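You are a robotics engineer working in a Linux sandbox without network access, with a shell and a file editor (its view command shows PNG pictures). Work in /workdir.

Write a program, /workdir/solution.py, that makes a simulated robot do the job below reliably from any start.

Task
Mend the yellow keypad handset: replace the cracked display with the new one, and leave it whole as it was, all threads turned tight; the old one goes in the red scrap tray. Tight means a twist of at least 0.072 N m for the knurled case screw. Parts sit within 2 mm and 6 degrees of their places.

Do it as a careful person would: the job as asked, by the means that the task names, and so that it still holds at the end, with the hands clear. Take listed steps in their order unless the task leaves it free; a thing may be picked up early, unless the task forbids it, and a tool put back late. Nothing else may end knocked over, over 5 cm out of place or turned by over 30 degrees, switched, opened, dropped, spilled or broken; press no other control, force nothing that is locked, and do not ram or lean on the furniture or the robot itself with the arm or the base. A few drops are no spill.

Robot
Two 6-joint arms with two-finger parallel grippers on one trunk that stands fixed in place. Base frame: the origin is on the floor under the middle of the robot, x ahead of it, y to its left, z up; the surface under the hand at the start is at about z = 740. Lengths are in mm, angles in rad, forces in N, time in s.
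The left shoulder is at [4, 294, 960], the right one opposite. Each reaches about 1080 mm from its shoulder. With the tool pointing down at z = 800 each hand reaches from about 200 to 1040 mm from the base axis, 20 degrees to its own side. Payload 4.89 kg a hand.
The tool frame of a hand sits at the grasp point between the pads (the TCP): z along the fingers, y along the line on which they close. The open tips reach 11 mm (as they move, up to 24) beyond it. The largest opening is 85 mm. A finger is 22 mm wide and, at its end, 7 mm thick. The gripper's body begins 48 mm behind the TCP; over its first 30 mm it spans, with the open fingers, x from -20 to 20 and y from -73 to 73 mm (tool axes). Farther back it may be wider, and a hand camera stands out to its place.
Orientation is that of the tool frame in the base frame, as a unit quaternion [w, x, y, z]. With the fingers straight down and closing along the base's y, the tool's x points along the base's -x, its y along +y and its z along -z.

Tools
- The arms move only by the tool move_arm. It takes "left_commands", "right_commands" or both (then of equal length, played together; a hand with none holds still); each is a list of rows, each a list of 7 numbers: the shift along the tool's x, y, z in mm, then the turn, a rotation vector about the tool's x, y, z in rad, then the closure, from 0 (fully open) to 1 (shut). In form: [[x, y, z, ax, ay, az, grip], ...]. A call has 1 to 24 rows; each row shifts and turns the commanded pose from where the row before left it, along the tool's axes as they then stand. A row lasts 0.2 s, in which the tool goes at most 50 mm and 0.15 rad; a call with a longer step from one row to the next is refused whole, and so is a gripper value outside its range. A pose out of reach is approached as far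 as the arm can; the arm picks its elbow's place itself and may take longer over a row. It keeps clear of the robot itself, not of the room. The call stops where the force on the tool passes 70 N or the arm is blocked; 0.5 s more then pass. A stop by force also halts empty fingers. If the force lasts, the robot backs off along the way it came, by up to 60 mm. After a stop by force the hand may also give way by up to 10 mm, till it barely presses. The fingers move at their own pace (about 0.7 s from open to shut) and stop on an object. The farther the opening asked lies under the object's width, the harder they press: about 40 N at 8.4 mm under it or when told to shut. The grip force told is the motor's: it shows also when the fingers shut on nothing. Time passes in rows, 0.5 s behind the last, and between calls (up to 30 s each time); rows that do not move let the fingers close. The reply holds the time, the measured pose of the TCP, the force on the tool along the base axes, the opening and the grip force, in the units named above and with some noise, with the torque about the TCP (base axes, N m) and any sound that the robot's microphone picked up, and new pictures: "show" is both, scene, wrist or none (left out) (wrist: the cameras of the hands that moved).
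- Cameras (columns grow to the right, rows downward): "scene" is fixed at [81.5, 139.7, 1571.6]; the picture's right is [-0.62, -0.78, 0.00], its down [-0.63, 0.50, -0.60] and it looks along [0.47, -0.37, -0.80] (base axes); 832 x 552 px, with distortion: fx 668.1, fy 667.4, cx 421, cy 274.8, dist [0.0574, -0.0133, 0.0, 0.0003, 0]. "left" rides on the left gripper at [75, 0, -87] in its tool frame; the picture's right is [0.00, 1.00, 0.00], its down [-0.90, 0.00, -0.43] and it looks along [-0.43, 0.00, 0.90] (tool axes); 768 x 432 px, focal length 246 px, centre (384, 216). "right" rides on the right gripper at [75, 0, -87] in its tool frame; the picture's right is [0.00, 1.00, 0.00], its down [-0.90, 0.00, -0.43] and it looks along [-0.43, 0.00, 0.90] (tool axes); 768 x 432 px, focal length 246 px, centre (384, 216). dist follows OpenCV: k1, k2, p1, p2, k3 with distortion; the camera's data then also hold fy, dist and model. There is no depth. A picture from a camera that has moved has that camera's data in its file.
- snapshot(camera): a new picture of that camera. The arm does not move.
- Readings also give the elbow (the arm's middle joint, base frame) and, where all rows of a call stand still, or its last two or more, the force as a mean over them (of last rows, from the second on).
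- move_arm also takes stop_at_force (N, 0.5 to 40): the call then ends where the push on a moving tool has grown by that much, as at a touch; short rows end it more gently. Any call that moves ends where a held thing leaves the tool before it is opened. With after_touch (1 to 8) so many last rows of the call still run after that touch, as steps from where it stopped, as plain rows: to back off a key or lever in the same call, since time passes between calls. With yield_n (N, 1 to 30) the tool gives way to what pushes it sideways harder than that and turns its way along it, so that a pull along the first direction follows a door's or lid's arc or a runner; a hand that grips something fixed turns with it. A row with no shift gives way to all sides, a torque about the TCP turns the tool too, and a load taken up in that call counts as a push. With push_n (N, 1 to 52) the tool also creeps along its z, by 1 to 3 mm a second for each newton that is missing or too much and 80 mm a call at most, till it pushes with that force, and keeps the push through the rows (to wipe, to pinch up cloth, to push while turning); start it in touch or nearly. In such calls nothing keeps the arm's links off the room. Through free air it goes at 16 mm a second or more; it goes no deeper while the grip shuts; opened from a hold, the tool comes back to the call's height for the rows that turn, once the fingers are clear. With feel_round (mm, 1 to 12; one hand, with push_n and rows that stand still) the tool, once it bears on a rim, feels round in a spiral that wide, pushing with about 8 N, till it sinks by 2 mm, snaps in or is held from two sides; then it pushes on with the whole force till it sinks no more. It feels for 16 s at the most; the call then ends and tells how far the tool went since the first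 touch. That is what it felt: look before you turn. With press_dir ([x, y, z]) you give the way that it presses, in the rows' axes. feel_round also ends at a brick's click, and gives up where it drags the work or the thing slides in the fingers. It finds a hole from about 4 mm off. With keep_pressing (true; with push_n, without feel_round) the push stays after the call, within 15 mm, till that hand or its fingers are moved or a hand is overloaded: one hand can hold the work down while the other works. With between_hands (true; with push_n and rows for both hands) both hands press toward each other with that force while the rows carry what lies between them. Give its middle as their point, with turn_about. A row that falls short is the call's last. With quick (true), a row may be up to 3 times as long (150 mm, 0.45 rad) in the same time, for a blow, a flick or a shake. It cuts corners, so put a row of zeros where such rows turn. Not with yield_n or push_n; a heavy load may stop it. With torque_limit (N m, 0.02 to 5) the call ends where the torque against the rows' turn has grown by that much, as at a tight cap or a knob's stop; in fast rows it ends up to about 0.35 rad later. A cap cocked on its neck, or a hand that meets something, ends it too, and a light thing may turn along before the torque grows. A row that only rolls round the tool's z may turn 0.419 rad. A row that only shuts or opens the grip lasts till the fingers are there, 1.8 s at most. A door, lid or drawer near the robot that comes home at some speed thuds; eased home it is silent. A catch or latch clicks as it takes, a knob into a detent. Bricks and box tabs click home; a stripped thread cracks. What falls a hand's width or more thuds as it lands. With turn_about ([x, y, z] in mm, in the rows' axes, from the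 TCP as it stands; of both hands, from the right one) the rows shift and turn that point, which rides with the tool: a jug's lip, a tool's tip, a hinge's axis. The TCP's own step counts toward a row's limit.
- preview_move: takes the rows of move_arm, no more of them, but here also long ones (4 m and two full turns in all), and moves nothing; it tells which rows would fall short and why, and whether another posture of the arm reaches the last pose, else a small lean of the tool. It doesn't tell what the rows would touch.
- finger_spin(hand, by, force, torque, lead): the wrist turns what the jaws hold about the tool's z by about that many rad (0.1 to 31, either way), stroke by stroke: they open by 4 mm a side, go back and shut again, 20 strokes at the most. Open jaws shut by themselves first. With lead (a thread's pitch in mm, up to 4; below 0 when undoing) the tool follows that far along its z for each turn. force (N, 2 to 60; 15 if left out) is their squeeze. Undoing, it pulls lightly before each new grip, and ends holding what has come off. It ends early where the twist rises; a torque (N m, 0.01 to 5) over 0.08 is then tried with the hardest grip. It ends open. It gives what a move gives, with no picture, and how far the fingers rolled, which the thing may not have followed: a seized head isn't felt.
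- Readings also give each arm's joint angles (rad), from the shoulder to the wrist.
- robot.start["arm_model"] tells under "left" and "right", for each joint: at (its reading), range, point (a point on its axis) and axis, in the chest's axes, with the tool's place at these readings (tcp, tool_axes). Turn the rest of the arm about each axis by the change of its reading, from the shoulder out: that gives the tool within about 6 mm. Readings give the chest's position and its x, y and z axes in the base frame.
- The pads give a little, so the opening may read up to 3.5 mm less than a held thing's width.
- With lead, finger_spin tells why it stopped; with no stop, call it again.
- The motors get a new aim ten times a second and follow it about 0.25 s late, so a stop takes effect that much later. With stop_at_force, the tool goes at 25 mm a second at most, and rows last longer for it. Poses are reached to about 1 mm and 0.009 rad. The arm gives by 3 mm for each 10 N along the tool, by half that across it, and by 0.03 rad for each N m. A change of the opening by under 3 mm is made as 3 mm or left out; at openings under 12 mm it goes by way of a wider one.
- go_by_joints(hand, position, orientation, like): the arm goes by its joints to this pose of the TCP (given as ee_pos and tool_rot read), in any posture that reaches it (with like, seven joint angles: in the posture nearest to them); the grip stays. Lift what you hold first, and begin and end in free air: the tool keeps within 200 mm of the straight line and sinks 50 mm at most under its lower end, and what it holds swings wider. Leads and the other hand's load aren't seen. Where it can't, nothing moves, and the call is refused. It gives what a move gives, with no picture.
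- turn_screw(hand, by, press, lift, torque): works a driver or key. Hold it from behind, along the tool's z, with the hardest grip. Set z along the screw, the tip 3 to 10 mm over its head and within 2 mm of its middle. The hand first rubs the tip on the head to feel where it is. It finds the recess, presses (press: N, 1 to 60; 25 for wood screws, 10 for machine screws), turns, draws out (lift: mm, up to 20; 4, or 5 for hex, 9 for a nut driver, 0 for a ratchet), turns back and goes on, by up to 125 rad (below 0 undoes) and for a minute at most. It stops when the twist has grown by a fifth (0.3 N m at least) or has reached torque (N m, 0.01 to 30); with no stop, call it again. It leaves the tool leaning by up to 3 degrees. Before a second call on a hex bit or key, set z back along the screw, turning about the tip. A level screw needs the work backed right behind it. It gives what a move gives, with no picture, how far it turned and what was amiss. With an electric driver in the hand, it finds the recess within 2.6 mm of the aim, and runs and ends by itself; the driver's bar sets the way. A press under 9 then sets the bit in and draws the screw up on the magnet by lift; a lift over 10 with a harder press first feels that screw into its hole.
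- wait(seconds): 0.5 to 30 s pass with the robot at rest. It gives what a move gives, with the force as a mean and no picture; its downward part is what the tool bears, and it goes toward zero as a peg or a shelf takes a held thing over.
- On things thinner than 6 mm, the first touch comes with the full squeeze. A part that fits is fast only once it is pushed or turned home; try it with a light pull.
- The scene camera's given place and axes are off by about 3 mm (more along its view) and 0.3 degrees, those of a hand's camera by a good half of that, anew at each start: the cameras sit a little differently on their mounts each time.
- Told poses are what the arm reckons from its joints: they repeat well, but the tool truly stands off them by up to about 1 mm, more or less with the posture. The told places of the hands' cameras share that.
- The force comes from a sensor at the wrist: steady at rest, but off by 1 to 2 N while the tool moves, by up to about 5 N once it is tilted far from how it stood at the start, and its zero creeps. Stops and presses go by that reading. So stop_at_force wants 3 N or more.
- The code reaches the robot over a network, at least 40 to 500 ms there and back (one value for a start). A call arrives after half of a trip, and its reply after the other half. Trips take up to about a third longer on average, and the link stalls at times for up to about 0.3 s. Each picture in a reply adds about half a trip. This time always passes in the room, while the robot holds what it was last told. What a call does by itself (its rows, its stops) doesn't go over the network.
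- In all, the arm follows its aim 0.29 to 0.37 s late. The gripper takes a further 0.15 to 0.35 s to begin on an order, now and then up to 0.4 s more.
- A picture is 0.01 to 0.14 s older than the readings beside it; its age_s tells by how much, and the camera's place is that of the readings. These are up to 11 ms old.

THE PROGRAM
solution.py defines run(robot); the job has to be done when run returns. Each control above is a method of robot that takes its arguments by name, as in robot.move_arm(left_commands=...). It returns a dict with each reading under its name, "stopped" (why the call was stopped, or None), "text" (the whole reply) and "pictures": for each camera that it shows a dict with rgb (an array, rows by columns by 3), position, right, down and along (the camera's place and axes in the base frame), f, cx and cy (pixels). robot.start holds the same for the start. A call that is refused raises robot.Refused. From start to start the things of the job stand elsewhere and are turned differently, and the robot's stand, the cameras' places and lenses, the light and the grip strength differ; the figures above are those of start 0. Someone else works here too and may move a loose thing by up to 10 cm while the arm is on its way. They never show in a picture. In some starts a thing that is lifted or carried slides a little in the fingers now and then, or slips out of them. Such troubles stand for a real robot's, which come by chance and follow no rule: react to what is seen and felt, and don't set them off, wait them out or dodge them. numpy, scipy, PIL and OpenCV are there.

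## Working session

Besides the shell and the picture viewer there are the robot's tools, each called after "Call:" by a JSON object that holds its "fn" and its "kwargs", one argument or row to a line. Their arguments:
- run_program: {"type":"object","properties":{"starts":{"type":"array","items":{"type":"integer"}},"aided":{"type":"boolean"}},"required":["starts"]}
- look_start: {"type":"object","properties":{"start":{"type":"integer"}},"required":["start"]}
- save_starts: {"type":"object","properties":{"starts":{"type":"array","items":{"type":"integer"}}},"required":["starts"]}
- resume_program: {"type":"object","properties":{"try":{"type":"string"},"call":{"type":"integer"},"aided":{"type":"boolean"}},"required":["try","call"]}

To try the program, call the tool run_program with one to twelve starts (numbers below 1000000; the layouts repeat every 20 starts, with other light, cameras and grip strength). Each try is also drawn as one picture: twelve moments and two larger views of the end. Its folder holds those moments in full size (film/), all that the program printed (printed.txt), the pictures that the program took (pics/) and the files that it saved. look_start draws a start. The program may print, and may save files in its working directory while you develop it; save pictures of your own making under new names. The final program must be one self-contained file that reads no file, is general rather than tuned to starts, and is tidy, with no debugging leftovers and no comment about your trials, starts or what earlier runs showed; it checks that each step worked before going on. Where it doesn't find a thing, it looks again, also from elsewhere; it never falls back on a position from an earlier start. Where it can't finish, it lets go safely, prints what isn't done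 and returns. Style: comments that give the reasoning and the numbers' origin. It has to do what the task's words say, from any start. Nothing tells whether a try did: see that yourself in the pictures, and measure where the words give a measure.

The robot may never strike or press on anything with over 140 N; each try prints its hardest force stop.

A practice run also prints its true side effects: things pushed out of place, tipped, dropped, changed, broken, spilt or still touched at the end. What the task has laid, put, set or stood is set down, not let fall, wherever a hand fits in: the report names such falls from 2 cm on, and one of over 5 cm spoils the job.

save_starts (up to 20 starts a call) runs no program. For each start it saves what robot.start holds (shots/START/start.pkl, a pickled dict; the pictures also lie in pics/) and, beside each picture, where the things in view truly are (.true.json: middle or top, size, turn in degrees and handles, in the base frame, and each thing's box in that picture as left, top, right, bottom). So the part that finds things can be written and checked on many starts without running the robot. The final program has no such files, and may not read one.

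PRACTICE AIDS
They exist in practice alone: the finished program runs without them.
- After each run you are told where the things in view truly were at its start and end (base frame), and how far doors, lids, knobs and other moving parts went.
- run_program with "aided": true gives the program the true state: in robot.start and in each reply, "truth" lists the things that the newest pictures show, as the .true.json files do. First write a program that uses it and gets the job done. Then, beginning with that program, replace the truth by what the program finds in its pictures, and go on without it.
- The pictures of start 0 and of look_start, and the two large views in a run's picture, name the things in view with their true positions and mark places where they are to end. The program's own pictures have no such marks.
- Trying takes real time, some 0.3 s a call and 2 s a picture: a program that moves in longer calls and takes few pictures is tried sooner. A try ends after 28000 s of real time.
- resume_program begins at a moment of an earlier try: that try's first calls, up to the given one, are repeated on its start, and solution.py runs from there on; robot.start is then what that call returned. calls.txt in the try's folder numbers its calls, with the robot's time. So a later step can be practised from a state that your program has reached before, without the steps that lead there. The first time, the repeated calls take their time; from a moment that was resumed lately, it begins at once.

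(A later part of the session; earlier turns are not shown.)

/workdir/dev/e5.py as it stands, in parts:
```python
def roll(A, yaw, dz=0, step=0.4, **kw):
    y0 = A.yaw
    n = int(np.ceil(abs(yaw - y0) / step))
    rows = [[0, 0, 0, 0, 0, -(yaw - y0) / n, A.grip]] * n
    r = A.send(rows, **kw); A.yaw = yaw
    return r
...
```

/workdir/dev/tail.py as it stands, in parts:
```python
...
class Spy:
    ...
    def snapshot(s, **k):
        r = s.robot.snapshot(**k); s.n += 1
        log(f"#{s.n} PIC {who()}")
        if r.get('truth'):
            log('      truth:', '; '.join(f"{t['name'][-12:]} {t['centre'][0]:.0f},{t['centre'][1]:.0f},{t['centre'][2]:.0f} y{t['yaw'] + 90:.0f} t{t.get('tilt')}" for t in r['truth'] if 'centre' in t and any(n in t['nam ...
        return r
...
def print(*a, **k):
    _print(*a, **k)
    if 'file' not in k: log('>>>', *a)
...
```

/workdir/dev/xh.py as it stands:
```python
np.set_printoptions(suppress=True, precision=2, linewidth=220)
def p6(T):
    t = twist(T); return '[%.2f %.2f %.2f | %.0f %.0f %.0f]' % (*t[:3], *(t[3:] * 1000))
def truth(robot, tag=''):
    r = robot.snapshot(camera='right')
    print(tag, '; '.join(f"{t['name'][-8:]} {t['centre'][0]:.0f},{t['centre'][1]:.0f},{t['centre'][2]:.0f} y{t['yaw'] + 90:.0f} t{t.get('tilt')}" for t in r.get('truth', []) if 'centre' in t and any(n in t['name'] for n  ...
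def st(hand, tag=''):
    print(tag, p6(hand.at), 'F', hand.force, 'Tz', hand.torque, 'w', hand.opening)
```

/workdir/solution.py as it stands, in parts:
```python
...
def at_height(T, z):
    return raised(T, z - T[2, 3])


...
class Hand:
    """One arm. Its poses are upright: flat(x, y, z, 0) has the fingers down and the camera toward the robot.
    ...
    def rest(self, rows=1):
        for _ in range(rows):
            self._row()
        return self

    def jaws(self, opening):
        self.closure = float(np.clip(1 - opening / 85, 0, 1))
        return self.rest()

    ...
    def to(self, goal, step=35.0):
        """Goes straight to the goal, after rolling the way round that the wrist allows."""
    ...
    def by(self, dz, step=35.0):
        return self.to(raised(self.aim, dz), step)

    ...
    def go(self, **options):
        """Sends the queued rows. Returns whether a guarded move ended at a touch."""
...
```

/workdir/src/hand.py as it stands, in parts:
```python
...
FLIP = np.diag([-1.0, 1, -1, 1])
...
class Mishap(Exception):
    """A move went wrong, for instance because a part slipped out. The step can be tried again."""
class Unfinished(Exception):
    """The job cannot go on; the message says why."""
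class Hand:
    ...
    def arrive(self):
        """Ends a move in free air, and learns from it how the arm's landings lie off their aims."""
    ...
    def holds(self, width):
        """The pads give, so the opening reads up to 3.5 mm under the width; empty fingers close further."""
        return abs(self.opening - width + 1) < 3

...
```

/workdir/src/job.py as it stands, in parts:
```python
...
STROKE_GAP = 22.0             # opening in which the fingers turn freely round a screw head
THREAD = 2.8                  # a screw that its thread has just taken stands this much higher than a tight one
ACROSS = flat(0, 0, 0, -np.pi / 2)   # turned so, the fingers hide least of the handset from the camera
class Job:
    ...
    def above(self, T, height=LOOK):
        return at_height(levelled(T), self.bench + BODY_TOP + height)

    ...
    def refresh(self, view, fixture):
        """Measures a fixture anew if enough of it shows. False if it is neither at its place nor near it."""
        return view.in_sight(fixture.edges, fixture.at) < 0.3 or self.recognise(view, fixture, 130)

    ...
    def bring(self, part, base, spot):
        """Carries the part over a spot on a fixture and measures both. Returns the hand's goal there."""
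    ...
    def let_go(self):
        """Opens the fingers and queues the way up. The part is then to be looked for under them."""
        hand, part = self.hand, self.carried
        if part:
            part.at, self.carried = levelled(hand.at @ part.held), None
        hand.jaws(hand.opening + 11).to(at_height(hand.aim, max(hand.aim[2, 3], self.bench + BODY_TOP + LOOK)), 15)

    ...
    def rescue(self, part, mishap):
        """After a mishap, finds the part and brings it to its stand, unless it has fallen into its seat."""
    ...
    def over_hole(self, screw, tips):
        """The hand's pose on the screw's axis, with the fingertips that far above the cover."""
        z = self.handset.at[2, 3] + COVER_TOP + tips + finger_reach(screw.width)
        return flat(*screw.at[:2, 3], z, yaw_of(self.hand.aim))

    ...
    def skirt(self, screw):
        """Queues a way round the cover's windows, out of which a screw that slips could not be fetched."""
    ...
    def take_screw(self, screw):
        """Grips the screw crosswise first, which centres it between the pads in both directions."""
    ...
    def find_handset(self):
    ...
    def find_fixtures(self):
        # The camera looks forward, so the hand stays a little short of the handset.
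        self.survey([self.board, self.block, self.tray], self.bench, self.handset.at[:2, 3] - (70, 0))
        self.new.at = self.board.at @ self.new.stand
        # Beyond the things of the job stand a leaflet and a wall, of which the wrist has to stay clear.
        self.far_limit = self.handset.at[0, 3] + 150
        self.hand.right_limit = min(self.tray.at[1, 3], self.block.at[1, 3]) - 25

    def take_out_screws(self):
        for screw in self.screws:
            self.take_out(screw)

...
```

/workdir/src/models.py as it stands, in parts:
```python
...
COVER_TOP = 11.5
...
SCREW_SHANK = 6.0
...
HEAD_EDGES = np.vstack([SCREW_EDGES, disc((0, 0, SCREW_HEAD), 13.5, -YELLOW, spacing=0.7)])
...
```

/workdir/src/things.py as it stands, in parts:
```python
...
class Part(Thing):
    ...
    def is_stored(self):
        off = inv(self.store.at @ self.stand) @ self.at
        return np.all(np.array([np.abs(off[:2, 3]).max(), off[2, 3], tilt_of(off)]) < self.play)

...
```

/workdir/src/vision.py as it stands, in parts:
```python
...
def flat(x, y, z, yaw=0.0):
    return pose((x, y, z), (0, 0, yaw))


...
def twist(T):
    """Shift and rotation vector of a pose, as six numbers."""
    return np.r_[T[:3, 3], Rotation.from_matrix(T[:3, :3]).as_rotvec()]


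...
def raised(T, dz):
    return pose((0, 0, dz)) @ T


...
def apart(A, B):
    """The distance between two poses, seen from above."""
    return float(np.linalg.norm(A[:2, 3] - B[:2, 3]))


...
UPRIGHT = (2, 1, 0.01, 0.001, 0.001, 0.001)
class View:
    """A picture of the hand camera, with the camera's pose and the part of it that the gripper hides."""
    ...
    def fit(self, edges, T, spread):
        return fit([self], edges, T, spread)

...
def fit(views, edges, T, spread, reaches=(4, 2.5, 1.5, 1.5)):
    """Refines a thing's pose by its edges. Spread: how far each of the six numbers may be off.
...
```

```bash
cd /workdir && for f in runs/047_*/debug.txt; do if grep -q "does not stand in its hole" $f; then echo "#### $f"; grep -B14 -A6 "does not stand in its hole" $f | sed 's/new display.*front cover/cover/' | cut -c1-210; fi; done | head -90; grep -n "def insert" -A16 runs/047_start40/solution.py
```

```text
#### runs/047_start52/debug.txt
      fit SCREW_EDGES ['UPRIGHT'] [596.67 -209.93 786.55 | 0 0 -1564] q=0.93 d=[0.23 0.07 -0.00 | -0 0 -0]
      fit COVER_EDGES ['LEVEL'] [535.42 -210.32 761.86 | -0 0 4] q=0.97 d=[-0.16 -0.39 0.10 | -0 0 -3]
>>>    insert [  0.23   0.07 -25.85]
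#191 t=476.0 settle<insert<fasten n=3 [596.80 -210.00 805.20 | 2 -2 -1565] F=[-0.5, 1.0, 0.4] Tz=0.0 w=13.7 ff=37.7 q7=1.703 
#192 t=477.7 settle<insert<fasten n=3 [596.80 -210.00 805.00 | 0 -0 -1565] F=[-1.7, 0.4, 0.8] Tz=-0.02 w=13.7 ff=37.6 q7=1.703 
#193 t=479.4 settle<insert<fasten n=3 [596.80 -210.00 805.30 | -0 -2 -1571] F=[-1.4, 0.1, 0.9] Tz=-0.01 w=13.7 ff=37.9 q7=1.71 
#194 t=481.0 settle<insert<fasten n=3 [596.80 -210.00 805.40 | 0 -2 -1569] F=[-0.8, 0.3, 0.7] Tz=-0.01 w=13.7 ff=38.0 q7=1.709 
#195 t=482.7 settle<insert<fasten n=3 [596.60 -209.80 805.60 | 0 9 -1565] F=[-1.1, 0.3, 0.4] Tz=0.0 w=13.7 ff=37.6 q7=1.702 
#196 t=485.2 visit<stands<fasten n=5 [595.70 -210.40 812.40 | 2 -2 -1565] F=[-1.8, -0.3, 0.6] Tz=-0.01 w=22.0 ff=0.1 q7=1.703 
#197 PIC look<look<visit<stands<fasten
      truth: cover 536,-210,762 y0 t0; d case screw 475,-210,768 y-52 t0; d case screw 680,-292,737 y68 t90; cked display 576,-390,744 y0 t0; handset body 535,-210,752 y0 t0; d scrap tray 575,-390,740 y0 t0; sp
      fit COVER_EDGES ['LEVEL'] [535.48 -210.42 761.86 | -0 0 5] q=0.97 d=[0.06 -0.09 0.10 | -0 0 0]
      fit HEAD_EDGES ['UPRIGHT'] [596.48 -210.30 776.06 | -0 0 5] q=0.15 d=[-0.00 -0.16 0.00 | -0 0 -0]
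>>>    stands [-0.   -0.16  2.8 ] 0.1484375
>>> upper screw: it does not stand in its hole
#198 t=487.6 set_upright<fasten<fasten_screws n=2 [596.40 -209.90 809.30 | 2 -2 -1565] F=[-1.4, 0.3, 0.7] Tz=-0.02 w=32.0 ff=0.0 q7=1.703 
#199 t=490.3 lower<set_upright<fasten<fasten_screws n=8 [596.20 -209.60 799.10 | 2 -2 -1565] F=[-0.9, 0.4, 1.0] Tz=0.01 w=32.0 ff=0.1 q7=1.703 
#200 t=500.4 visit<stands<fasten n=24 [595.90 -210.60 811.80 | 0 0 1969] F=[-0.7, 0.3, 0.0] Tz=-0.01 w=22.0 ff=0.1 q7=-1.831 
#201 t=503.7 visit<stands<fasten n=11 [596.00 -210.50 812.00 | -4 2 -1565] F=[-1.26, 0.42, 0.67] Tz=-0.01 w=22.0 ff=0.1 q7=1.703 
#202 PIC look<look<visit<stands<fasten
      truth: cover 536,-210,762 y0 t0; d case screw 475,-210,768 y-52 t0; d case screw 680,-292,737 y68 t90; cked display 576,-390,744 y0 t0; handset body 535,-210,752 y0 t0; d scrap tray 575,-390,740 y0 t0; sp
      fit COVER_EDGES ['LEVEL'] [535.50 -210.57 761.84 | -0 0 4] q=0.97 d=[0.02 -0.15 0.07 | -0 0 -0]
      fit HEAD_EDGES ['UPRIGHT'] [596.73 -210.17 776.06 | -0 -0 4] q=0.14 d=[0.23 0.13 -0.00 | -0 -0 0]
>>>    stands [0.23 0.13 2.8 ] 0.140625
>>> upper screw: it does not stand in its hole
#203 t=506.3 set_upright<fasten<fasten_screws n=2 [596.00 -210.30 809.20 | -4 2 -1565] F=[-0.5, 0.7, 0.8] Tz=-0.02 w=32.0 ff=0.0 q7=1.703 
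#204 t=509.1 lower<set_upright<fasten<fasten_screws n=8 [596.30 -210.20 798.70 | -4 2 -1565] F=[-0.9, 0.5, 0.4] Tz=0.0 w=32.0 ff=0.0 q7=1.703 
#205 t=518.9 visit<stands<fasten n=24 [596.10 -210.10 811.70 | 2 0 1969] F=[-0.7, 1.1, 0.0] Tz=-0.02 w=22.0 ff=0.1 q7=-1.834 
#206 t=522.1 visit<stands<fasten n=11 [596.00 -210.10 811.70 | 2 0 -1568] F=[-1.28, 0.56, 0.03] Tz=-0.01 w=22.0 ff=0.2 q7=1.705 
#207 PIC look<look<visit<stands<fasten
      truth: cover 536,-210,762 y0 t0; d case screw 475,-210,768 y-52 t0; d case screw 680,-292,737 y68 t90; cked display 576,-390,744 y0 t0; handset body 535,-210,752 y0 t0; d scrap tray 575,-390,740 y0 t0; sp
      fit COVER_EDGES ['LEVEL'] [535.41 -210.28 761.83 | 0 0 5] q=0.97 d=[-0.09 0.29 0.07 | 0 0 0]
      fit HEAD_EDGES ['UPRIGHT'] [597.05 -209.63 776.06 | -0 -0 5] q=0.16 d=[0.64 0.36 -0.00 | -0 -0 -0]
>>>    stands [0.64 0.36 2.8 ] 0.15625
>>> upper screw: it does not stand in its hole
#208 t=524.6 set_upright<fasten<fasten_screws n=2 [596.20 -210.10 809.90 | 2 -2 -1568] F=[-1.0, 0.4, 0.2] Tz=-0.01 w=32.0 ff=0.0 q7=1.705 
#209 t=527.2 lower<set_upright<fasten<fasten_screws n=8 [596.20 -210.20 799.50 | 0 -0 -1568] F=[-0.2, 0.3, 1.1] Tz=-0.01 w=32.0 ff=0.2 q7=1.705 
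>>> stopped: the upper screw is not in its hole. Not done: turn the case screws tight
#210 t=535.5 withdraw n=20 [596.40 -210.30 811.80 | -3 -6 -3138] F=[-1.2, 1.0, 0.9] Tz=-0.01 w=32.4 ff=0.1 q7=-3.007 
#211 t=538.6 withdraw n=7 [596.80 -210.30 939.90 | -3 -6 -3138] F=[-0.7, 0.6, 0.0] Tz=-0.02 w=43.2 ff=0.0 q7=-3.005 
952:    def insert(self, screw):
953-        """Lets the held screw slide from the pads into its hole, with its tip right over the hole's mouth.
954-
955-        If it were still gripped when the thread takes it, it would jerk the light handset into line,
956-        and the loose parts inside would jump their ribs.
957-        """
958-        goal = self.bring(screw, self.handset, raised(screw.seat, SCREW_SHANK + 0.3) @ ACROSS)
959-        print('   insert', twist(screw.held)[:3])
960-        if np.hypot(*screw.held[:2, 3]) > 0.9:
961-            raise Mishap(f'the {screw.name} has slid in the fingers')
962-        self.hand.settle(goal)
963-        self.let_go()
964-
965-    def set_upright(self, screw):
966-        """Closes the fingers crosswise on a screw that leans in its hole."""
967-        hand = self.hand
968-        hand.jaws(32).to(self.over_hole(screw, 12)).go()
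```

```bash
cd /workdir && for r in 048 049 050; do d=$(ls -d runs/${r}_*); echo "######## $d"; cut -c1-260 $d/printed.txt | head -14; grep -v "^STATE" $d/solution.py | tail -9 | cut -c1-200; done; echo; cut -c1-200 runs/039_start34/printed.txt | sed 's/; se screw 634.*//' | head -14
```

```text
######## runs/048_start52
start [596.40 -209.50 805.90 | 0 9 -1565] F [-1.1  0.3  0.4] Tz 0.0 w 13.7
held  display 555,-210,764 y0 t0; retainer 536,-210,765 y0 t0; nt cover 536,-210,768 y0 t0; se screw 475,-210,774 y-52 t0; se screw 597,-210,781 y-39 t0; set body 535,-210,762 y0 t0
open [596.40 -209.50 806.00 | 0 9 -1565] F [-1.07  0.23  0.42] Tz -0.01 w 24.8
open  display 556,-210,764 y0 t0; retainer 536,-210,765 y0 t0; nt cover 536,-210,768 y0 t0; se screw 475,-210,774 y-52 t0; se screw 665,-376,745 y206 t48; set body 535,-210,762 y0 t0
rest  display 556,-210,764 y0 t0; retainer 536,-210,765 y0 t0; nt cover 536,-210,768 y0 t0; se screw 475,-210,774 y-52 t0; se screw 655,-382,745 y-48 t48; set body 535,-210,762 y0 t0
up  display 556,-210,764 y0 t0; retainer 536,-210,765 y0 t0; nt cover 536,-210,768 y0 t0; se screw 475,-210,774 y-52 t0; se screw 655,-382,745 y-48 t48; set body 535,-210,762 y0 t0

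import pickle
def run(robot):
    S = pickle.loads(STATE)
    hand = Hand(robot, 'right'); hand.mount = S['mount']; hand.closure = 1.0
    st(hand, 'start'); truth(robot, 'held')
    hand.jaws(24.7).go(); st(hand, 'open'); truth(robot, 'open')
    hand.rest(3).go(); truth(robot, 'rest')
    hand.by(7, 15).go(); truth(robot, 'up')
######## runs/049_start52
start [596.40 -209.50 805.90 | 0 9 -1565] F [-1.1  0.3  0.4] Tz 0.0 w 13.7
held  display 555,-210,764 y0 t0; retainer 536,-210,765 y0 t0; nt cover 536,-210,768 y0 t0; se screw 475,-210,774 y-52 t0; se screw 597,-210,781 y-39 t0; set body 535,-210,762 y0 t0
open 5 [596.40 -209.50 805.90 | 0 9 -1565] F [-1.09  0.23  0.36] Tz -0.01 w 13.7
     display 555,-210,764 y0 t0; retainer 536,-210,765 y0 t0; nt cover 536,-210,768 y0 t0; se screw 475,-210,774 y-52 t0; se screw 596,-210,781 y-39 t0; set body 535,-210,762 y0 t0
open 9 [596.40 -209.50 805.90 | 0 9 -1565] F [-1.11  0.27  0.34] Tz -0.01 w 13.7
     display 555,-210,764 y0 t0; retainer 536,-210,765 y0 t0; nt cover 536,-210,768 y0 t0; se screw 475,-210,774 y-52 t0; se screw 597,-210,781 y-40 t0; set body 535,-210,762 y0 t0
open 12 [595.90 -209.50 806.60 | -2 9 -1565] F [-1.76  0.33  2.38] Tz -0.01 w 21.2
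     display 555,-210,764 y0 t0; retainer 535,-210,765 y0 t0; nt cover 536,-210,768 y0 t0; se screw 474,-210,774 y-52 t0; se screw 596,-210,778 y-46 t0; set body 535,-210,762 y0 t0
open 15 [596.50 -209.70 805.90 | -2 9 -1565] F [-0.78  0.36  0.44] Tz -0.01 w 14.8
     display 555,-210,764 y0 t0; retainer 535,-210,765 y0 t0; nt cover 536,-210,768 y0 t0; se screw 474,-210,774 y-52 t0; se screw 596,-210,778 y-46 t0; set body 535,-210,762 y0 t0
open [596.50 -209.70 805.90 | -2 9 -1565] F [-0.74  0.39  0.45] Tz -0.01 w 24.8
open  display 555,-210,764 y0 t0; retainer 535,-210,765 y0 t0; nt cover 536,-210,768 y0 t0; se screw 474,-210,774 y-52 t0; se screw 596,-210,778 y-46 t0; set body 535,-210,762 y0 t0
up  display 555,-210,764 y0 t0; retainer 535,-210,765 y0 t0; nt cover 536,-210,768 y0 t0; se screw 474,-210,774 y-52 t0; se screw 596,-210,778 y-46 t0; set body 535,-210,762 y0 t0
import pickle
def run(robot):
    S = pickle.loads(STATE)
    hand = Hand(robot, 'right'); hand.mount = S['mount']; hand.closure = 1.0
    st(hand, 'start'); truth(robot, 'held')
    for w in (5, 9, 12, 15):
        hand.jaws(w).go(); st(hand, f'open {w}'); truth(robot, '   ')
    hand.jaws(24.7).go(); st(hand, 'open'); truth(robot, 'open')
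    hand.by(7, 15).go(); truth(robot, 'up')
######## runs/050_start52
start [596.40 -209.50 805.90 | 0 9 -1565] F [-1.1  0.3  0.4] Tz 0.0 w 13.7
held  display 555,-210,764 y0 t0; retainer 536,-210,765 y0 t0; nt cover 536,-210,768 y0 t0; se screw 475,-210,774 y-52 t0; se screw 597,-210,781 y-39 t0; set body 535,-210,762 y0 t0
raised [596.50 -209.60 808.50 | 0 9 -1565] F [-1.2 -0.7  0.3] Tz -0.02 w 13.7
open [596.50 -209.60 808.40 | 0 9 -1565] F [-1.35 -0.57  0.08] Tz -0.01 w 24.8
open  display 555,-210,764 y0 t0; retainer 536,-210,765 y0 t0; nt cover 536,-210,768 y0 t0; se screw 474,-210,774 y-52 t0; se screw 596,-210,778 y-43 t0; set body 535,-210,762 y0 t0
up  display 555,-210,764 y0 t0; retainer 536,-210,765 y0 t0; nt cover 536,-210,768 y0 t0; se screw 474,-210,774 y-52 t0; se screw 596,-210,778 y-43 t0; set body 535,-210,762 y0 t0

import pickle
def run(robot):
    S = pickle.loads(STATE)
    hand = Hand(robot, 'right'); hand.mount = S['mount']; hand.closure = 1.0
    st(hand, 'start'); truth(robot, 'held')
    hand.by(3).rest().go(); st(hand, 'raised')
    hand.jaws(24.7).go(); st(hand, 'open'); truth(robot, 'open')
    hand.by(7, 15).go(); truth(robot, 'up')

hover 5 [672.30 -209.90 806.60 | 2 -4 -1571] F [ 0.2 -0.1  0.2] Tz -0.01 w 13.6
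low False [672.40 -210.00 803.40 | 2 -4 -1571] F [ 0.3 -0.1  0.1] Tz 0.0 w 13.6
  display 755,-210,764 y1 t0; retainer 735,-210,765 y0 t0; nt cover 735,-210,768 y0 t0; se screw 673,-210,780 y-37 t0
open [672.40 -210.00 803.40 | 2 -4 -1571] F [ 0.06 -0.13  0.27] Tz 0.01 w 18.0
  display 755,-210,764 y0 t0; retainer 735,-210,765 y0 t0; nt cover 736,-210,768 y0 t0; se screw 674,-210,778 y-34 t0
  display 755,-210,764 y0 t0; retainer 735,-210,765 y0 t0; nt cover 736,-210,768 y0 t0; se screw 674,-210,778 y-34 t0
shut [673.00 -210.00 803.50 | 2 -4 -1571] F [ 1.47 -0.08  0.36] Tz 0.0 w 13.6
  display 754,-210,764 y0 t0; retainer 734,-210,766 y0 t0; nt cover 735,-210,768 y0 t1; se screw 674,-210,778 y-34 t0
pull [673.10 -210.00 803.80 | -0 -2 -1571] F [ 1.21  0.07 -1.83] Tz 0.0 w 13.6
  display 754,-210,764 y0 t0; retainer 734,-210,766 y0 t0; nt cover 735,-210,769 y0 t1; se screw 674,-210,778 y-34 t0
```

```bash
cd /workdir && cat dev/mkx.py; cat > dev/mky.py <<'E'
"""python dev/mky.py body.py [NAME=value ...] : final sources + helpers + body -> solution.py"""
import sys,subprocess
body=open(sys.argv[1]).read()
src=open('/workdir/final_060.py').read() if '--old' in sys.argv else None
if src is None:
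    subprocess.run(['python','dev/mkfinal.py'],cwd='/workdir',stdout=subprocess.DEVNULL)
    src=open('/workdir/solution.py').read()
sets='\n'.join(a for a in sys.argv[2:] if '=' in a)
open('/workdir/solution.py','w').write(src+'\n'+open('/workdir/dev/xh.py').read()+'\n'+body+'\n'+sets+'\n')
E
cat > dev/y_rel.py <<'E'
MODE = 'plain'
def run(robot):
    hand = Hand(robot, 'right'); hand.closure = 1.0
    st(hand, 'start')
    if MODE == 'plain':
        hand.jaws(hand.opening + 11).to(at_height(hand.aim, 812), 15).go()
    elif MODE == 'open':
        hand.jaws(hand.opening + 11).go()
    elif MODE == 'high':
        hand.by(2.5).rest().go(); st(hand, 'raised')
        hand.jaws(hand.opening + 11).go()
    elif MODE == 'soft':
        hand.jaws(12.5).rest(2).go(); st(hand, 'soft'); truth(robot, 'soft')
        hand.jaws(hand.opening + 11).go()
    elif MODE == 'narrow':
        hand.jaws(15.5).rest(2).go()
    st(hand, 'open'); truth(robot, 'open')
    hand.rest(3).go(); truth(robot, 'later')
E
python dev/mky.py dev/y_rel.py "MODE='plain'"
```

```text
"""python dev/mkx.py run state_call x.py : experiment build with STATE"""
import sys,subprocess
open('/tmp/st.py','w').write('STATE = %r\n'%open(f'/workdir/runs/{sys.argv[1]}/state_{sys.argv[2]}.pkl','rb').read())
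subprocess.run(['python','dev/mk.py','src/vision.py','src/models.py','src/hand.py','dev/xh.py','/tmp/st.py',*sys.argv[3:]],cwd='/workdir')
```

Call:
{"fn": "resume_program", "kwargs": {
  "try": "061_start125",
  "call": 152,
  "aided": true
}}

```text
start 125: the program ran to its end; ended at 359 s after 4 calls; force stops 0; side effects: none; picture: runs/062_start125/film.png
truly, at the start (base frame, mm): new display middle [484.0, -98.0, 754.0], turned -90.0 degrees; display retainer middle [635.0, -210.0, 765.0], turned -90.0 degrees; keypad middle [607.0, -210.0, 771.0], turned -90.0 degrees; yellow front cover middle [635.0, -210.0, 768.0], turned -90.0 degrees; knurled case screw middle [574.0, -210.0, 774.0], turned -90.0 degrees; knurled case screw middle [696.0, -210.0, 774.0], turned -90.0 degrees; cracked display middle [655.0, -210.0, 764.0], turned -90.0 degrees; red scrap tray top [675.0, -390.0, 744.0], turned -90.0 degrees; screw block middle [535.0, -360.0, 746.0], turned -90.0 degrees; zoom camera middle [570.0, 159.0, 754.0], turned -90.0 degrees; processor shield middle [515.0, 159.0, 754.0], turned -90.0 degrees; spares board middle [584.0, -38.0, 749.0], turned -90.0 degrees; wide camera middle [570.0, 211.0, 754.0], turned -90.0 degrees; vibration motor middle [515.0, 211.0, 755.0], turned -90.0 degrees; module bracket middle [690.0, 159.0, 754.0], turned -90.0 degrees; lens ring middle [625.0, 211.0, 754.0], turned -90.0 degrees
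truly, at the end (base frame, mm): new display middle [655.0, -210.0, 764.0], turned -90.0 degrees; display retainer middle [635.0, -210.0, 765.0], turned -90.0 degrees; keypad middle [607.0, -210.0, 771.0], turned -90.0 degrees; earpiece capsule middle [682.0, -210.0, 769.0], turned -90.0 degrees; yellow front cover middle [635.0, -210.0, 768.0], turned -90.0 degrees; knurled case screw middle [574.0, -210.0, 778.0], turned -140.0 degrees; knurled case screw middle [534.0, -340.0, 753.0], turned -35.0 degrees; cracked display middle [675.0, -390.0, 746.0], turned -90.0 degrees; red scrap tray top [675.0, -390.0, 744.0], turned -90.0 degrees; handset body middle [635.0, -210.0, 762.0], turned -90.0 degrees; screw block middle [535.0, -360.0, 746.0], turned -90.0 degrees; spares board middle [584.0, -38.0, 749.0], turned -90.0 degrees; red scrap tray middle [675.0, -390.0, 751.0], turned -90.0 degrees; repair leaflet middle [877.0, -307.0, 873.0], turned -90.0 degrees; speaker module middle [515.0, 315.0, 755.0], turned -90.0 degrees; charging port module middle [515.0, 263.0, 755.0], turned -90.0 degrees
start [573.50 -209.70 808.20 | 2 2 -1564] F [ 0.4 -0.2  0.1] Tz 0.01 w 13.6
open [573.50 -209.70 811.40 | 2 2 -1564] F [ 0.4  0.  -0.4] Tz -0.01 w 24.4
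open  display 655,-210,764 y0 t0; retainer 635,-210,765 y0 t0; nt cover 635,-210,768 y0 t0; se screw 574,-210,778 y-50 t0; se screw 534,-340,753 y55 t0; set body 635,-210,762 y0 t0
later  display 655,-210,764 y0 t0; retainer 635,-210,765 y0 t0; nt cover 635,-210,768 y0 t0; se screw 574,-210,778 y-50 t0; se screw 534,-340,753 y55 t0; set body 635,-210,762 y0 t0
```

```bash
cd /workdir && python - <<'E'
import glob,re,numpy as np
A={}
for f in glob.glob('runs/05[5-9]_*/debug.txt'):
    for l in open(f):
        if l.startswith('   stands'):
            v=[float(x) for x in re.findall(r'-?\d+\.?\d*',l)]
            if v[3]>0.55: A.setdefault(round(v[2],1),[]).append(v)
for k,v in A.items(): print(k,len(v),np.mean(v,0).round(2),np.std(v,0).round(2))
E
cat > dev/y_many.py <<'E'
import time, json, traceback
HS = (-1.2, 0.5, 3, 3, 5)
TIPS = (1.4, 3.5)
SOFT = (0, 1)
RAD = 0.8
LIMIT = 1500
_out = open('trials.txt', 'w')
def screws_true(r):
    return [t for t in r.get('truth', []) if 'case screw' in t['name'] and 'centre' in t]
def retake(job, screw, tips):
    hand = job.hand
    hand.jaws(STROKE_GAP).to(job.over_hole(screw, 3.2 + tips), 5).rest(2).go()
    zero = hand.force[2]
    for k in range(3):
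        z0 = hand.at[2, 3]
        hand.jaws(0).roll(-2.4 if hand.wrist > -0.4 else -(hand.wrist + 2.9)).go()
        hand.by(4, 2).rest(3).go()
        if hand.force[2] - zero > -1.1 and hand.holds(screw.width):
            job.carried, screw.span = screw, screw.width
            screw.held = flat(0, 0, job.handset.at[2, 3] + COVER_TOP + 3.4 - z0)
            hand.by(6, 3)
            return
        hand.by(-4, 2).jaws(STROKE_GAP).roll(2.4).go()
    raise Unfinished('stuck')
def trial(job, screw, rng, tips):
    hand, robot = job.hand, job.robot
    h, soft = float(rng.choice(HS)), int(rng.choice(SOFT))
    goal = job.bring(screw, job.handset, raised(screw.seat, SCREW_SHANK + h) @ ACROSS)
    a = rng.uniform(0, 2 * np.pi); off = RAD * np.sqrt(rng.uniform()) * np.array([np.cos(a), np.sin(a)])
    aim = flat(*off, 0) @ goal
    hand.to(raised(aim, 3) @ flat(0, 0, 0, 0.022)).rest(2).go(); f0 = hand.force.copy()
    hand.to(aim).rest(2).go()
    rec = dict(h=h, soft=soft, tips=tips, held=twist(screw.held)[:3].round(2).tolist(), w=hand.opening,
               tip=(hand.at @ screw.held @ flat(0, 0, -SCREW_SHANK))[:3, 3].round(2).tolist(),
               hole=(job.handset.at @ screw.seat)[:3, 3].round(2).tolist(), F=(hand.force - f0).round(2).tolist(), z=hand.at[2, 3])
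    if soft:
        hand.jaws(12.4).rest().go(); rec['w2'] = hand.opening
    job.let_go()
    screw.at = job.handset.at @ screw.seat
    hand.jaws(STROKE_GAP).to(job.above(screw.at @ ACROSS)).arrive()
    r = robot.snapshot(camera='right')
    view = View(r['pictures']['right'], hand.at @ FLIP, hand.opening, hand.mount)
    job.refresh(view, job.handset); screw.at = job.handset.at @ screw.seat
    T, share = view.fit(HEAD_EDGES, raised(screw.at, THREAD), UPRIGHT)
    c = [t for t in screws_true(r) if apart(flat(*t['centre']), screw.twin.at) > 8]
    rec.update(true=[(t['centre'], t['tilt']) for t in c], head=T[:2, 3].round(2).tolist(), share=round(share, 2),
               parts={t['name'][:7]: (t['centre'], t['tilt']) for t in r['truth'] if 'centre' in t and any(n in t['name'] for n in ('cracked', 'cover', 'body'))})
    rec['ok'] = bool(c) and apart(flat(*c[0]['centre']), screw.at) < 2 and c[0]['tilt'] < 4
    _out.write(json.dumps(rec) + '\n'); _out.flush()
    if rec['ok'] and share > 0.5: screw.at = T
    return rec
def run(robot):
    t0 = time.time()
    job = Job(robot)
    rng = np.random.default_rng(int(robot.start['pictures']['scene']['rgb'].sum()))
    job.find_handset(); job.find_fixtures(); job.take_out_screws()
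    hole = job.screws[0].seat
    n = 0
    for screw in job.screws:
        screw.seat = hole
        try:
            stored = True
            while time.time() - t0 < LIMIT:
                try:
                    if stored:
                        job.take_screw(screw); job.skirt(screw); tips = 1.4
                    else:
                        tips = float(rng.choice(TIPS)); retake(job, screw, tips)
                    rec = trial(job, screw, rng, tips); n += 1
                    stored = False
                    if not rec['ok']:
                        if not rec['true'] or rec['true'][0][0][2] < 700: break
                        screw.at = flat(*rec['true'][0][0])
                        raise Mishap('missed')
                except Mishap as m:
                    _out.write(json.dumps(dict(mishap=str(m))) + '\n')
                    job.rescue(screw, None); stored = screw.is_stored()
        except Unfinished as m:
            _out.write(json.dumps(dict(unfinished=str(m))) + '\n')
            job.let_go(); job.hand.go()
    print('trials', n)
E
python dev/mky.py dev/y_many.py LIMIT=420
```

```text
2.8 64 [-0.02 -0.19  2.8   0.79] [0.36 0.17 0.   0.03]
-0.0 32 [0.3 0.2 0.  0.8] [0.29 0.16 0.   0.04]
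```

Call:
{"fn": "run_program", "kwargs": {
  "starts": [125],
  "aided": true
}}

```text
start 125: the program ran to its end; ended at 274 s after 104 calls; force stops 0; side effects: kp body was pushed out of place; kp screw1 is still touched; picture: runs/063_start125/film.png
truly, at the start (base frame, mm): new display middle [484.0, -98.0, 754.0], turned -90.0 degrees; display retainer middle [635.0, -210.0, 765.0], turned -90.0 degrees; keypad middle [607.0, -210.0, 771.0], turned -90.0 degrees; yellow front cover middle [635.0, -210.0, 768.0], turned -90.0 degrees; knurled case screw middle [574.0, -210.0, 774.0], turned -90.0 degrees; knurled case screw middle [696.0, -210.0, 774.0], turned -90.0 degrees; cracked display middle [655.0, -210.0, 764.0], turned -90.0 degrees; red scrap tray top [675.0, -390.0, 744.0], turned -90.0 degrees; screw block middle [535.0, -360.0, 746.0], turned -90.0 degrees; zoom camera middle [570.0, 159.0, 754.0], turned -90.0 degrees; processor shield middle [515.0, 159.0, 754.0], turned -90.0 degrees; spares board middle [584.0, -38.0, 749.0], turned -90.0 degrees; wide camera middle [570.0, 211.0, 754.0], turned -90.0 degrees; vibration motor middle [515.0, 211.0, 755.0], turned -90.0 degrees; module bracket middle [690.0, 159.0, 754.0], turned -90.0 degrees; lens ring middle [625.0, 211.0, 754.0], turned -90.0 degrees
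truly, at the end (base frame, mm): new display middle [484.0, -98.0, 754.0], turned -90.0 degrees; display retainer middle [630.0, -210.0, 782.0], turned -90.0 degrees; keypad middle [601.0, -210.0, 780.0], turned -90.0 degrees; earpiece capsule middle [674.0, -210.0, 799.0], turned -90.0 degrees; yellow front cover middle [629.0, -210.0, 785.0], turned -90.0 degrees; knurled case screw middle [568.0, -210.0, 777.0], turned -133.0 degrees; knurled case screw middle [580.0, -211.0, 787.0], turned -134.0 degrees; cracked display middle [649.0, -210.0, 787.0], turned -90.0 degrees; red scrap tray top [675.0, -390.0, 744.0], turned -90.0 degrees; handset body middle [631.0, -210.0, 779.0], turned -90.0 degrees; screw block middle [535.0, -360.0, 746.0], turned -90.0 degrees; spares board middle [584.0, -38.0, 749.0], turned -90.0 degrees; red scrap tray middle [675.0, -390.0, 751.0], turned -90.0 degrees; repair leaflet middle [877.0, -307.0, 873.0], turned -90.0 degrees; speaker module middle [515.0, 315.0, 755.0], turned -90.0 degrees; charging port module middle [515.0, 263.0, 755.0], turned -90.0 degrees
trials 2
```

```bash
cd /workdir; ls; cmp solution.py final_060.py; cat runs/063_start125/trials.txt; cat dev/y_many.py; cat dev/mky.py
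```

```text
debug.txt
dev
final_060.py
pics
runs
shots
solution.py
src
src_bak_019
src_bak_025
src_bak_034
src_bak_047
src_bak_052
src_bak_053
src_bak_055
start0
{"h": 3.0, "soft": 1, "tips": 1.4, "held": [-0.04, -0.1, -25.55], "w": 13.6, "tip": [573.8, -210.57, 776.75], "hole": [573.97, -210.17, 773.36], "F": [0.45, 0.33, 0.47], "z": 808.3, "w2": 12.4, "true": [[[574.0, -210.0, 778.0], 0]], "head": [574.76, -210.44], "share": 0.76, "parts": {"yellow ": [[635.0, -210.0, 768.0], 0], "cracked": [[655.0, -210.0, 764.0], 0], "handset": [[635.0, -210.0, 762.0], 0]}, "ok": true}
{"unfinished": "stuck"}
{"h": -1.2, "soft": 0, "tips": 1.4, "held": [0.25, -0.04, -25.65], "w": 13.6, "tip": [573.95, -209.95, 777.25], "hole": [573.48, -210.2, 773.36], "F": [-0.9, 0.3, 6.61], "z": 808.9, "true": [], "head": [574.3, -210.19], "share": 0.12, "parts": {"yellow ": [[629.0, -210.0, 785.0], 16], "cracked": [[649.0, -210.0, 787.0], 16], "handset": [[631.0, -210.0, 779.0], 16]}, "ok": false}
import time, json, traceback
HS = (-1.2, 0.5, 3, 3, 5)
TIPS = (1.4, 3.5)
SOFT = (0, 1)
RAD = 0.8
LIMIT = 1500
_out = open('trials.txt', 'w')
def screws_true(r):
    return [t for t in r.get('truth', []) if 'case screw' in t['name'] and 'centre' in t]
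def retake(job, screw, tips):
    hand = job.hand
    hand.jaws(STROKE_GAP).to(job.over_hole(screw, 3.2 + tips), 5).rest(2).go()
    zero = hand.force[2]
    for k in range(3):
        z0 = hand.at[2, 3]
        hand.jaws(0).roll(-2.4 if hand.wrist > -0.4 else -(hand.wrist + 2.9)).go()
        hand.by(4, 2).rest(3).go()
        if hand.force[2] - zero > -1.1 and hand.holds(screw.width):
            job.carried, screw.span = screw, screw.width
            screw.held = flat(0, 0, job.handset.at[2, 3] + COVER_TOP + 3.4 - z0)
            hand.by(6, 3)
            return
        hand.by(-4, 2).jaws(STROKE_GAP).roll(2.4).go()
    raise Unfinished('stuck')
def trial(job, screw, rng, tips):
    hand, robot = job.hand, job.robot
    h, soft = float(rng.choice(HS)), int(rng.choice(SOFT))
    goal = job.bring(screw, job.handset, raised(screw.seat, SCREW_SHANK + h) @ ACROSS)
    a = rng.uniform(0, 2 * np.pi); off = RAD * np.sqrt(rng.uniform()) * np.array([np.cos(a), np.sin(a)])
    aim = flat(*off, 0) @ goal
    hand.to(raised(aim, 3) @ flat(0, 0, 0, 0.022)).rest(2).go(); f0 = hand.force.copy()
    hand.to(aim).rest(2).go()
    rec = dict(h=h, soft=soft, tips=tips, held=twist(screw.held)[:3].round(2).tolist(), w=hand.opening,
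               tip=(hand.at @ screw.held @ flat(0, 0, -SCREW_SHANK))[:3, 3].round(2).tolist(),
               hole=(job.handset.at @ screw.seat)[:3, 3].round(2).tolist(), F=(hand.force - f0).round(2).tolist(), z=hand.at[2, 3])
    if soft:
        hand.jaws(12.4).rest().go(); rec['w2'] = hand.opening
    job.let_go()
    screw.at = job.handset.at @ screw.seat
    hand.jaws(STROKE_GAP).to(job.above(screw.at @ ACROSS)).arrive()
    r = robot.snapshot(camera='right')
    view = View(r['pictures']['right'], hand.at @ FLIP, hand.opening, hand.mount)
    job.refresh(view, job.handset); screw.at = job.handset.at @ screw.seat
    T, share = view.fit(HEAD_EDGES, raised(screw.at, THREAD), UPRIGHT)
    c = [t for t in screws_true(r) if apart(flat(*t['centre']), screw.twin.at) > 8]
    rec.update(true=[(t['centre'], t['tilt']) for t in c], head=T[:2, 3].round(2).tolist(), share=round(share, 2),
               parts={t['name'][:7]: (t['centre'], t['tilt']) for t in r['truth'] if 'centre' in t and any(n in t['name'] for n in ('cracked', 'cover', 'body'))})
    rec['ok'] = bool(c) and apart(flat(*c[0]['centre']), screw.at) < 2 and c[0]['tilt'] < 4
    _out.write(json.dumps(rec) + '\n'); _out.flush()
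    if rec['ok'] and share > 0.5: screw.at = T
    return rec
def run(robot):
    t0 = time.time()
    job = Job(robot)
    rng = np.random.default_rng(int(robot.start['pictures']['scene']['rgb'].sum()))
    job.find_handset(); job.find_fixtures(); job.take_out_screws()
    hole = job.screws[0].seat
    n = 0
    for screw in job.screws:
        screw.seat = hole
        try:
            stored = True
            while time.time() - t0 < LIMIT:
                try:
                    if stored:
                        job.take_screw(screw); job.skirt(screw); tips = 1.4
                    else:
                        tips = float(rng.choice(TIPS)); retake(job, screw, tips)
                    rec = trial(job, screw, rng, tips); n += 1
                    stored = False
                    if not rec['ok']:
                        if not rec['true'] or rec['true'][0][0][2] < 700: break
                        screw.at = flat(*rec['true'][0][0])
                        raise Mishap('missed')
                except Mishap as m:
                    _out.write(json.dumps(dict(mishap=str(m))) + '\n')
                    job.rescue(screw, None); stored = screw.is_stored()
        except Unfinished as m:
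            _out.write(json.dumps(dict(unfinished=str(m))) + '\n')
            job.let_go(); job.hand.go()
    print('trials', n)
"""python dev/mky.py body.py [NAME=value ...] : final sources + helpers + body -> solution.py"""
import sys,subprocess
body=open(sys.argv[1]).read()
src=open('/workdir/final_060.py').read() if '--old' in sys.argv else None
if src is None:
    subprocess.run(['python','dev/mkfinal.py'],cwd='/workdir',stdout=subprocess.DEVNULL)
    src=open('/workdir/solution.py').read()
sets='\n'.join(a for a in sys.argv[2:] if '=' in a)
open('/workdir/solution.py','w').write(src+'\n'+open('/workdir/dev/xh.py').read()+'\n'+body+'\n'+sets+'\n')cmp: EOF on ‘final_060.py’ after byte 78772, line 1544
```

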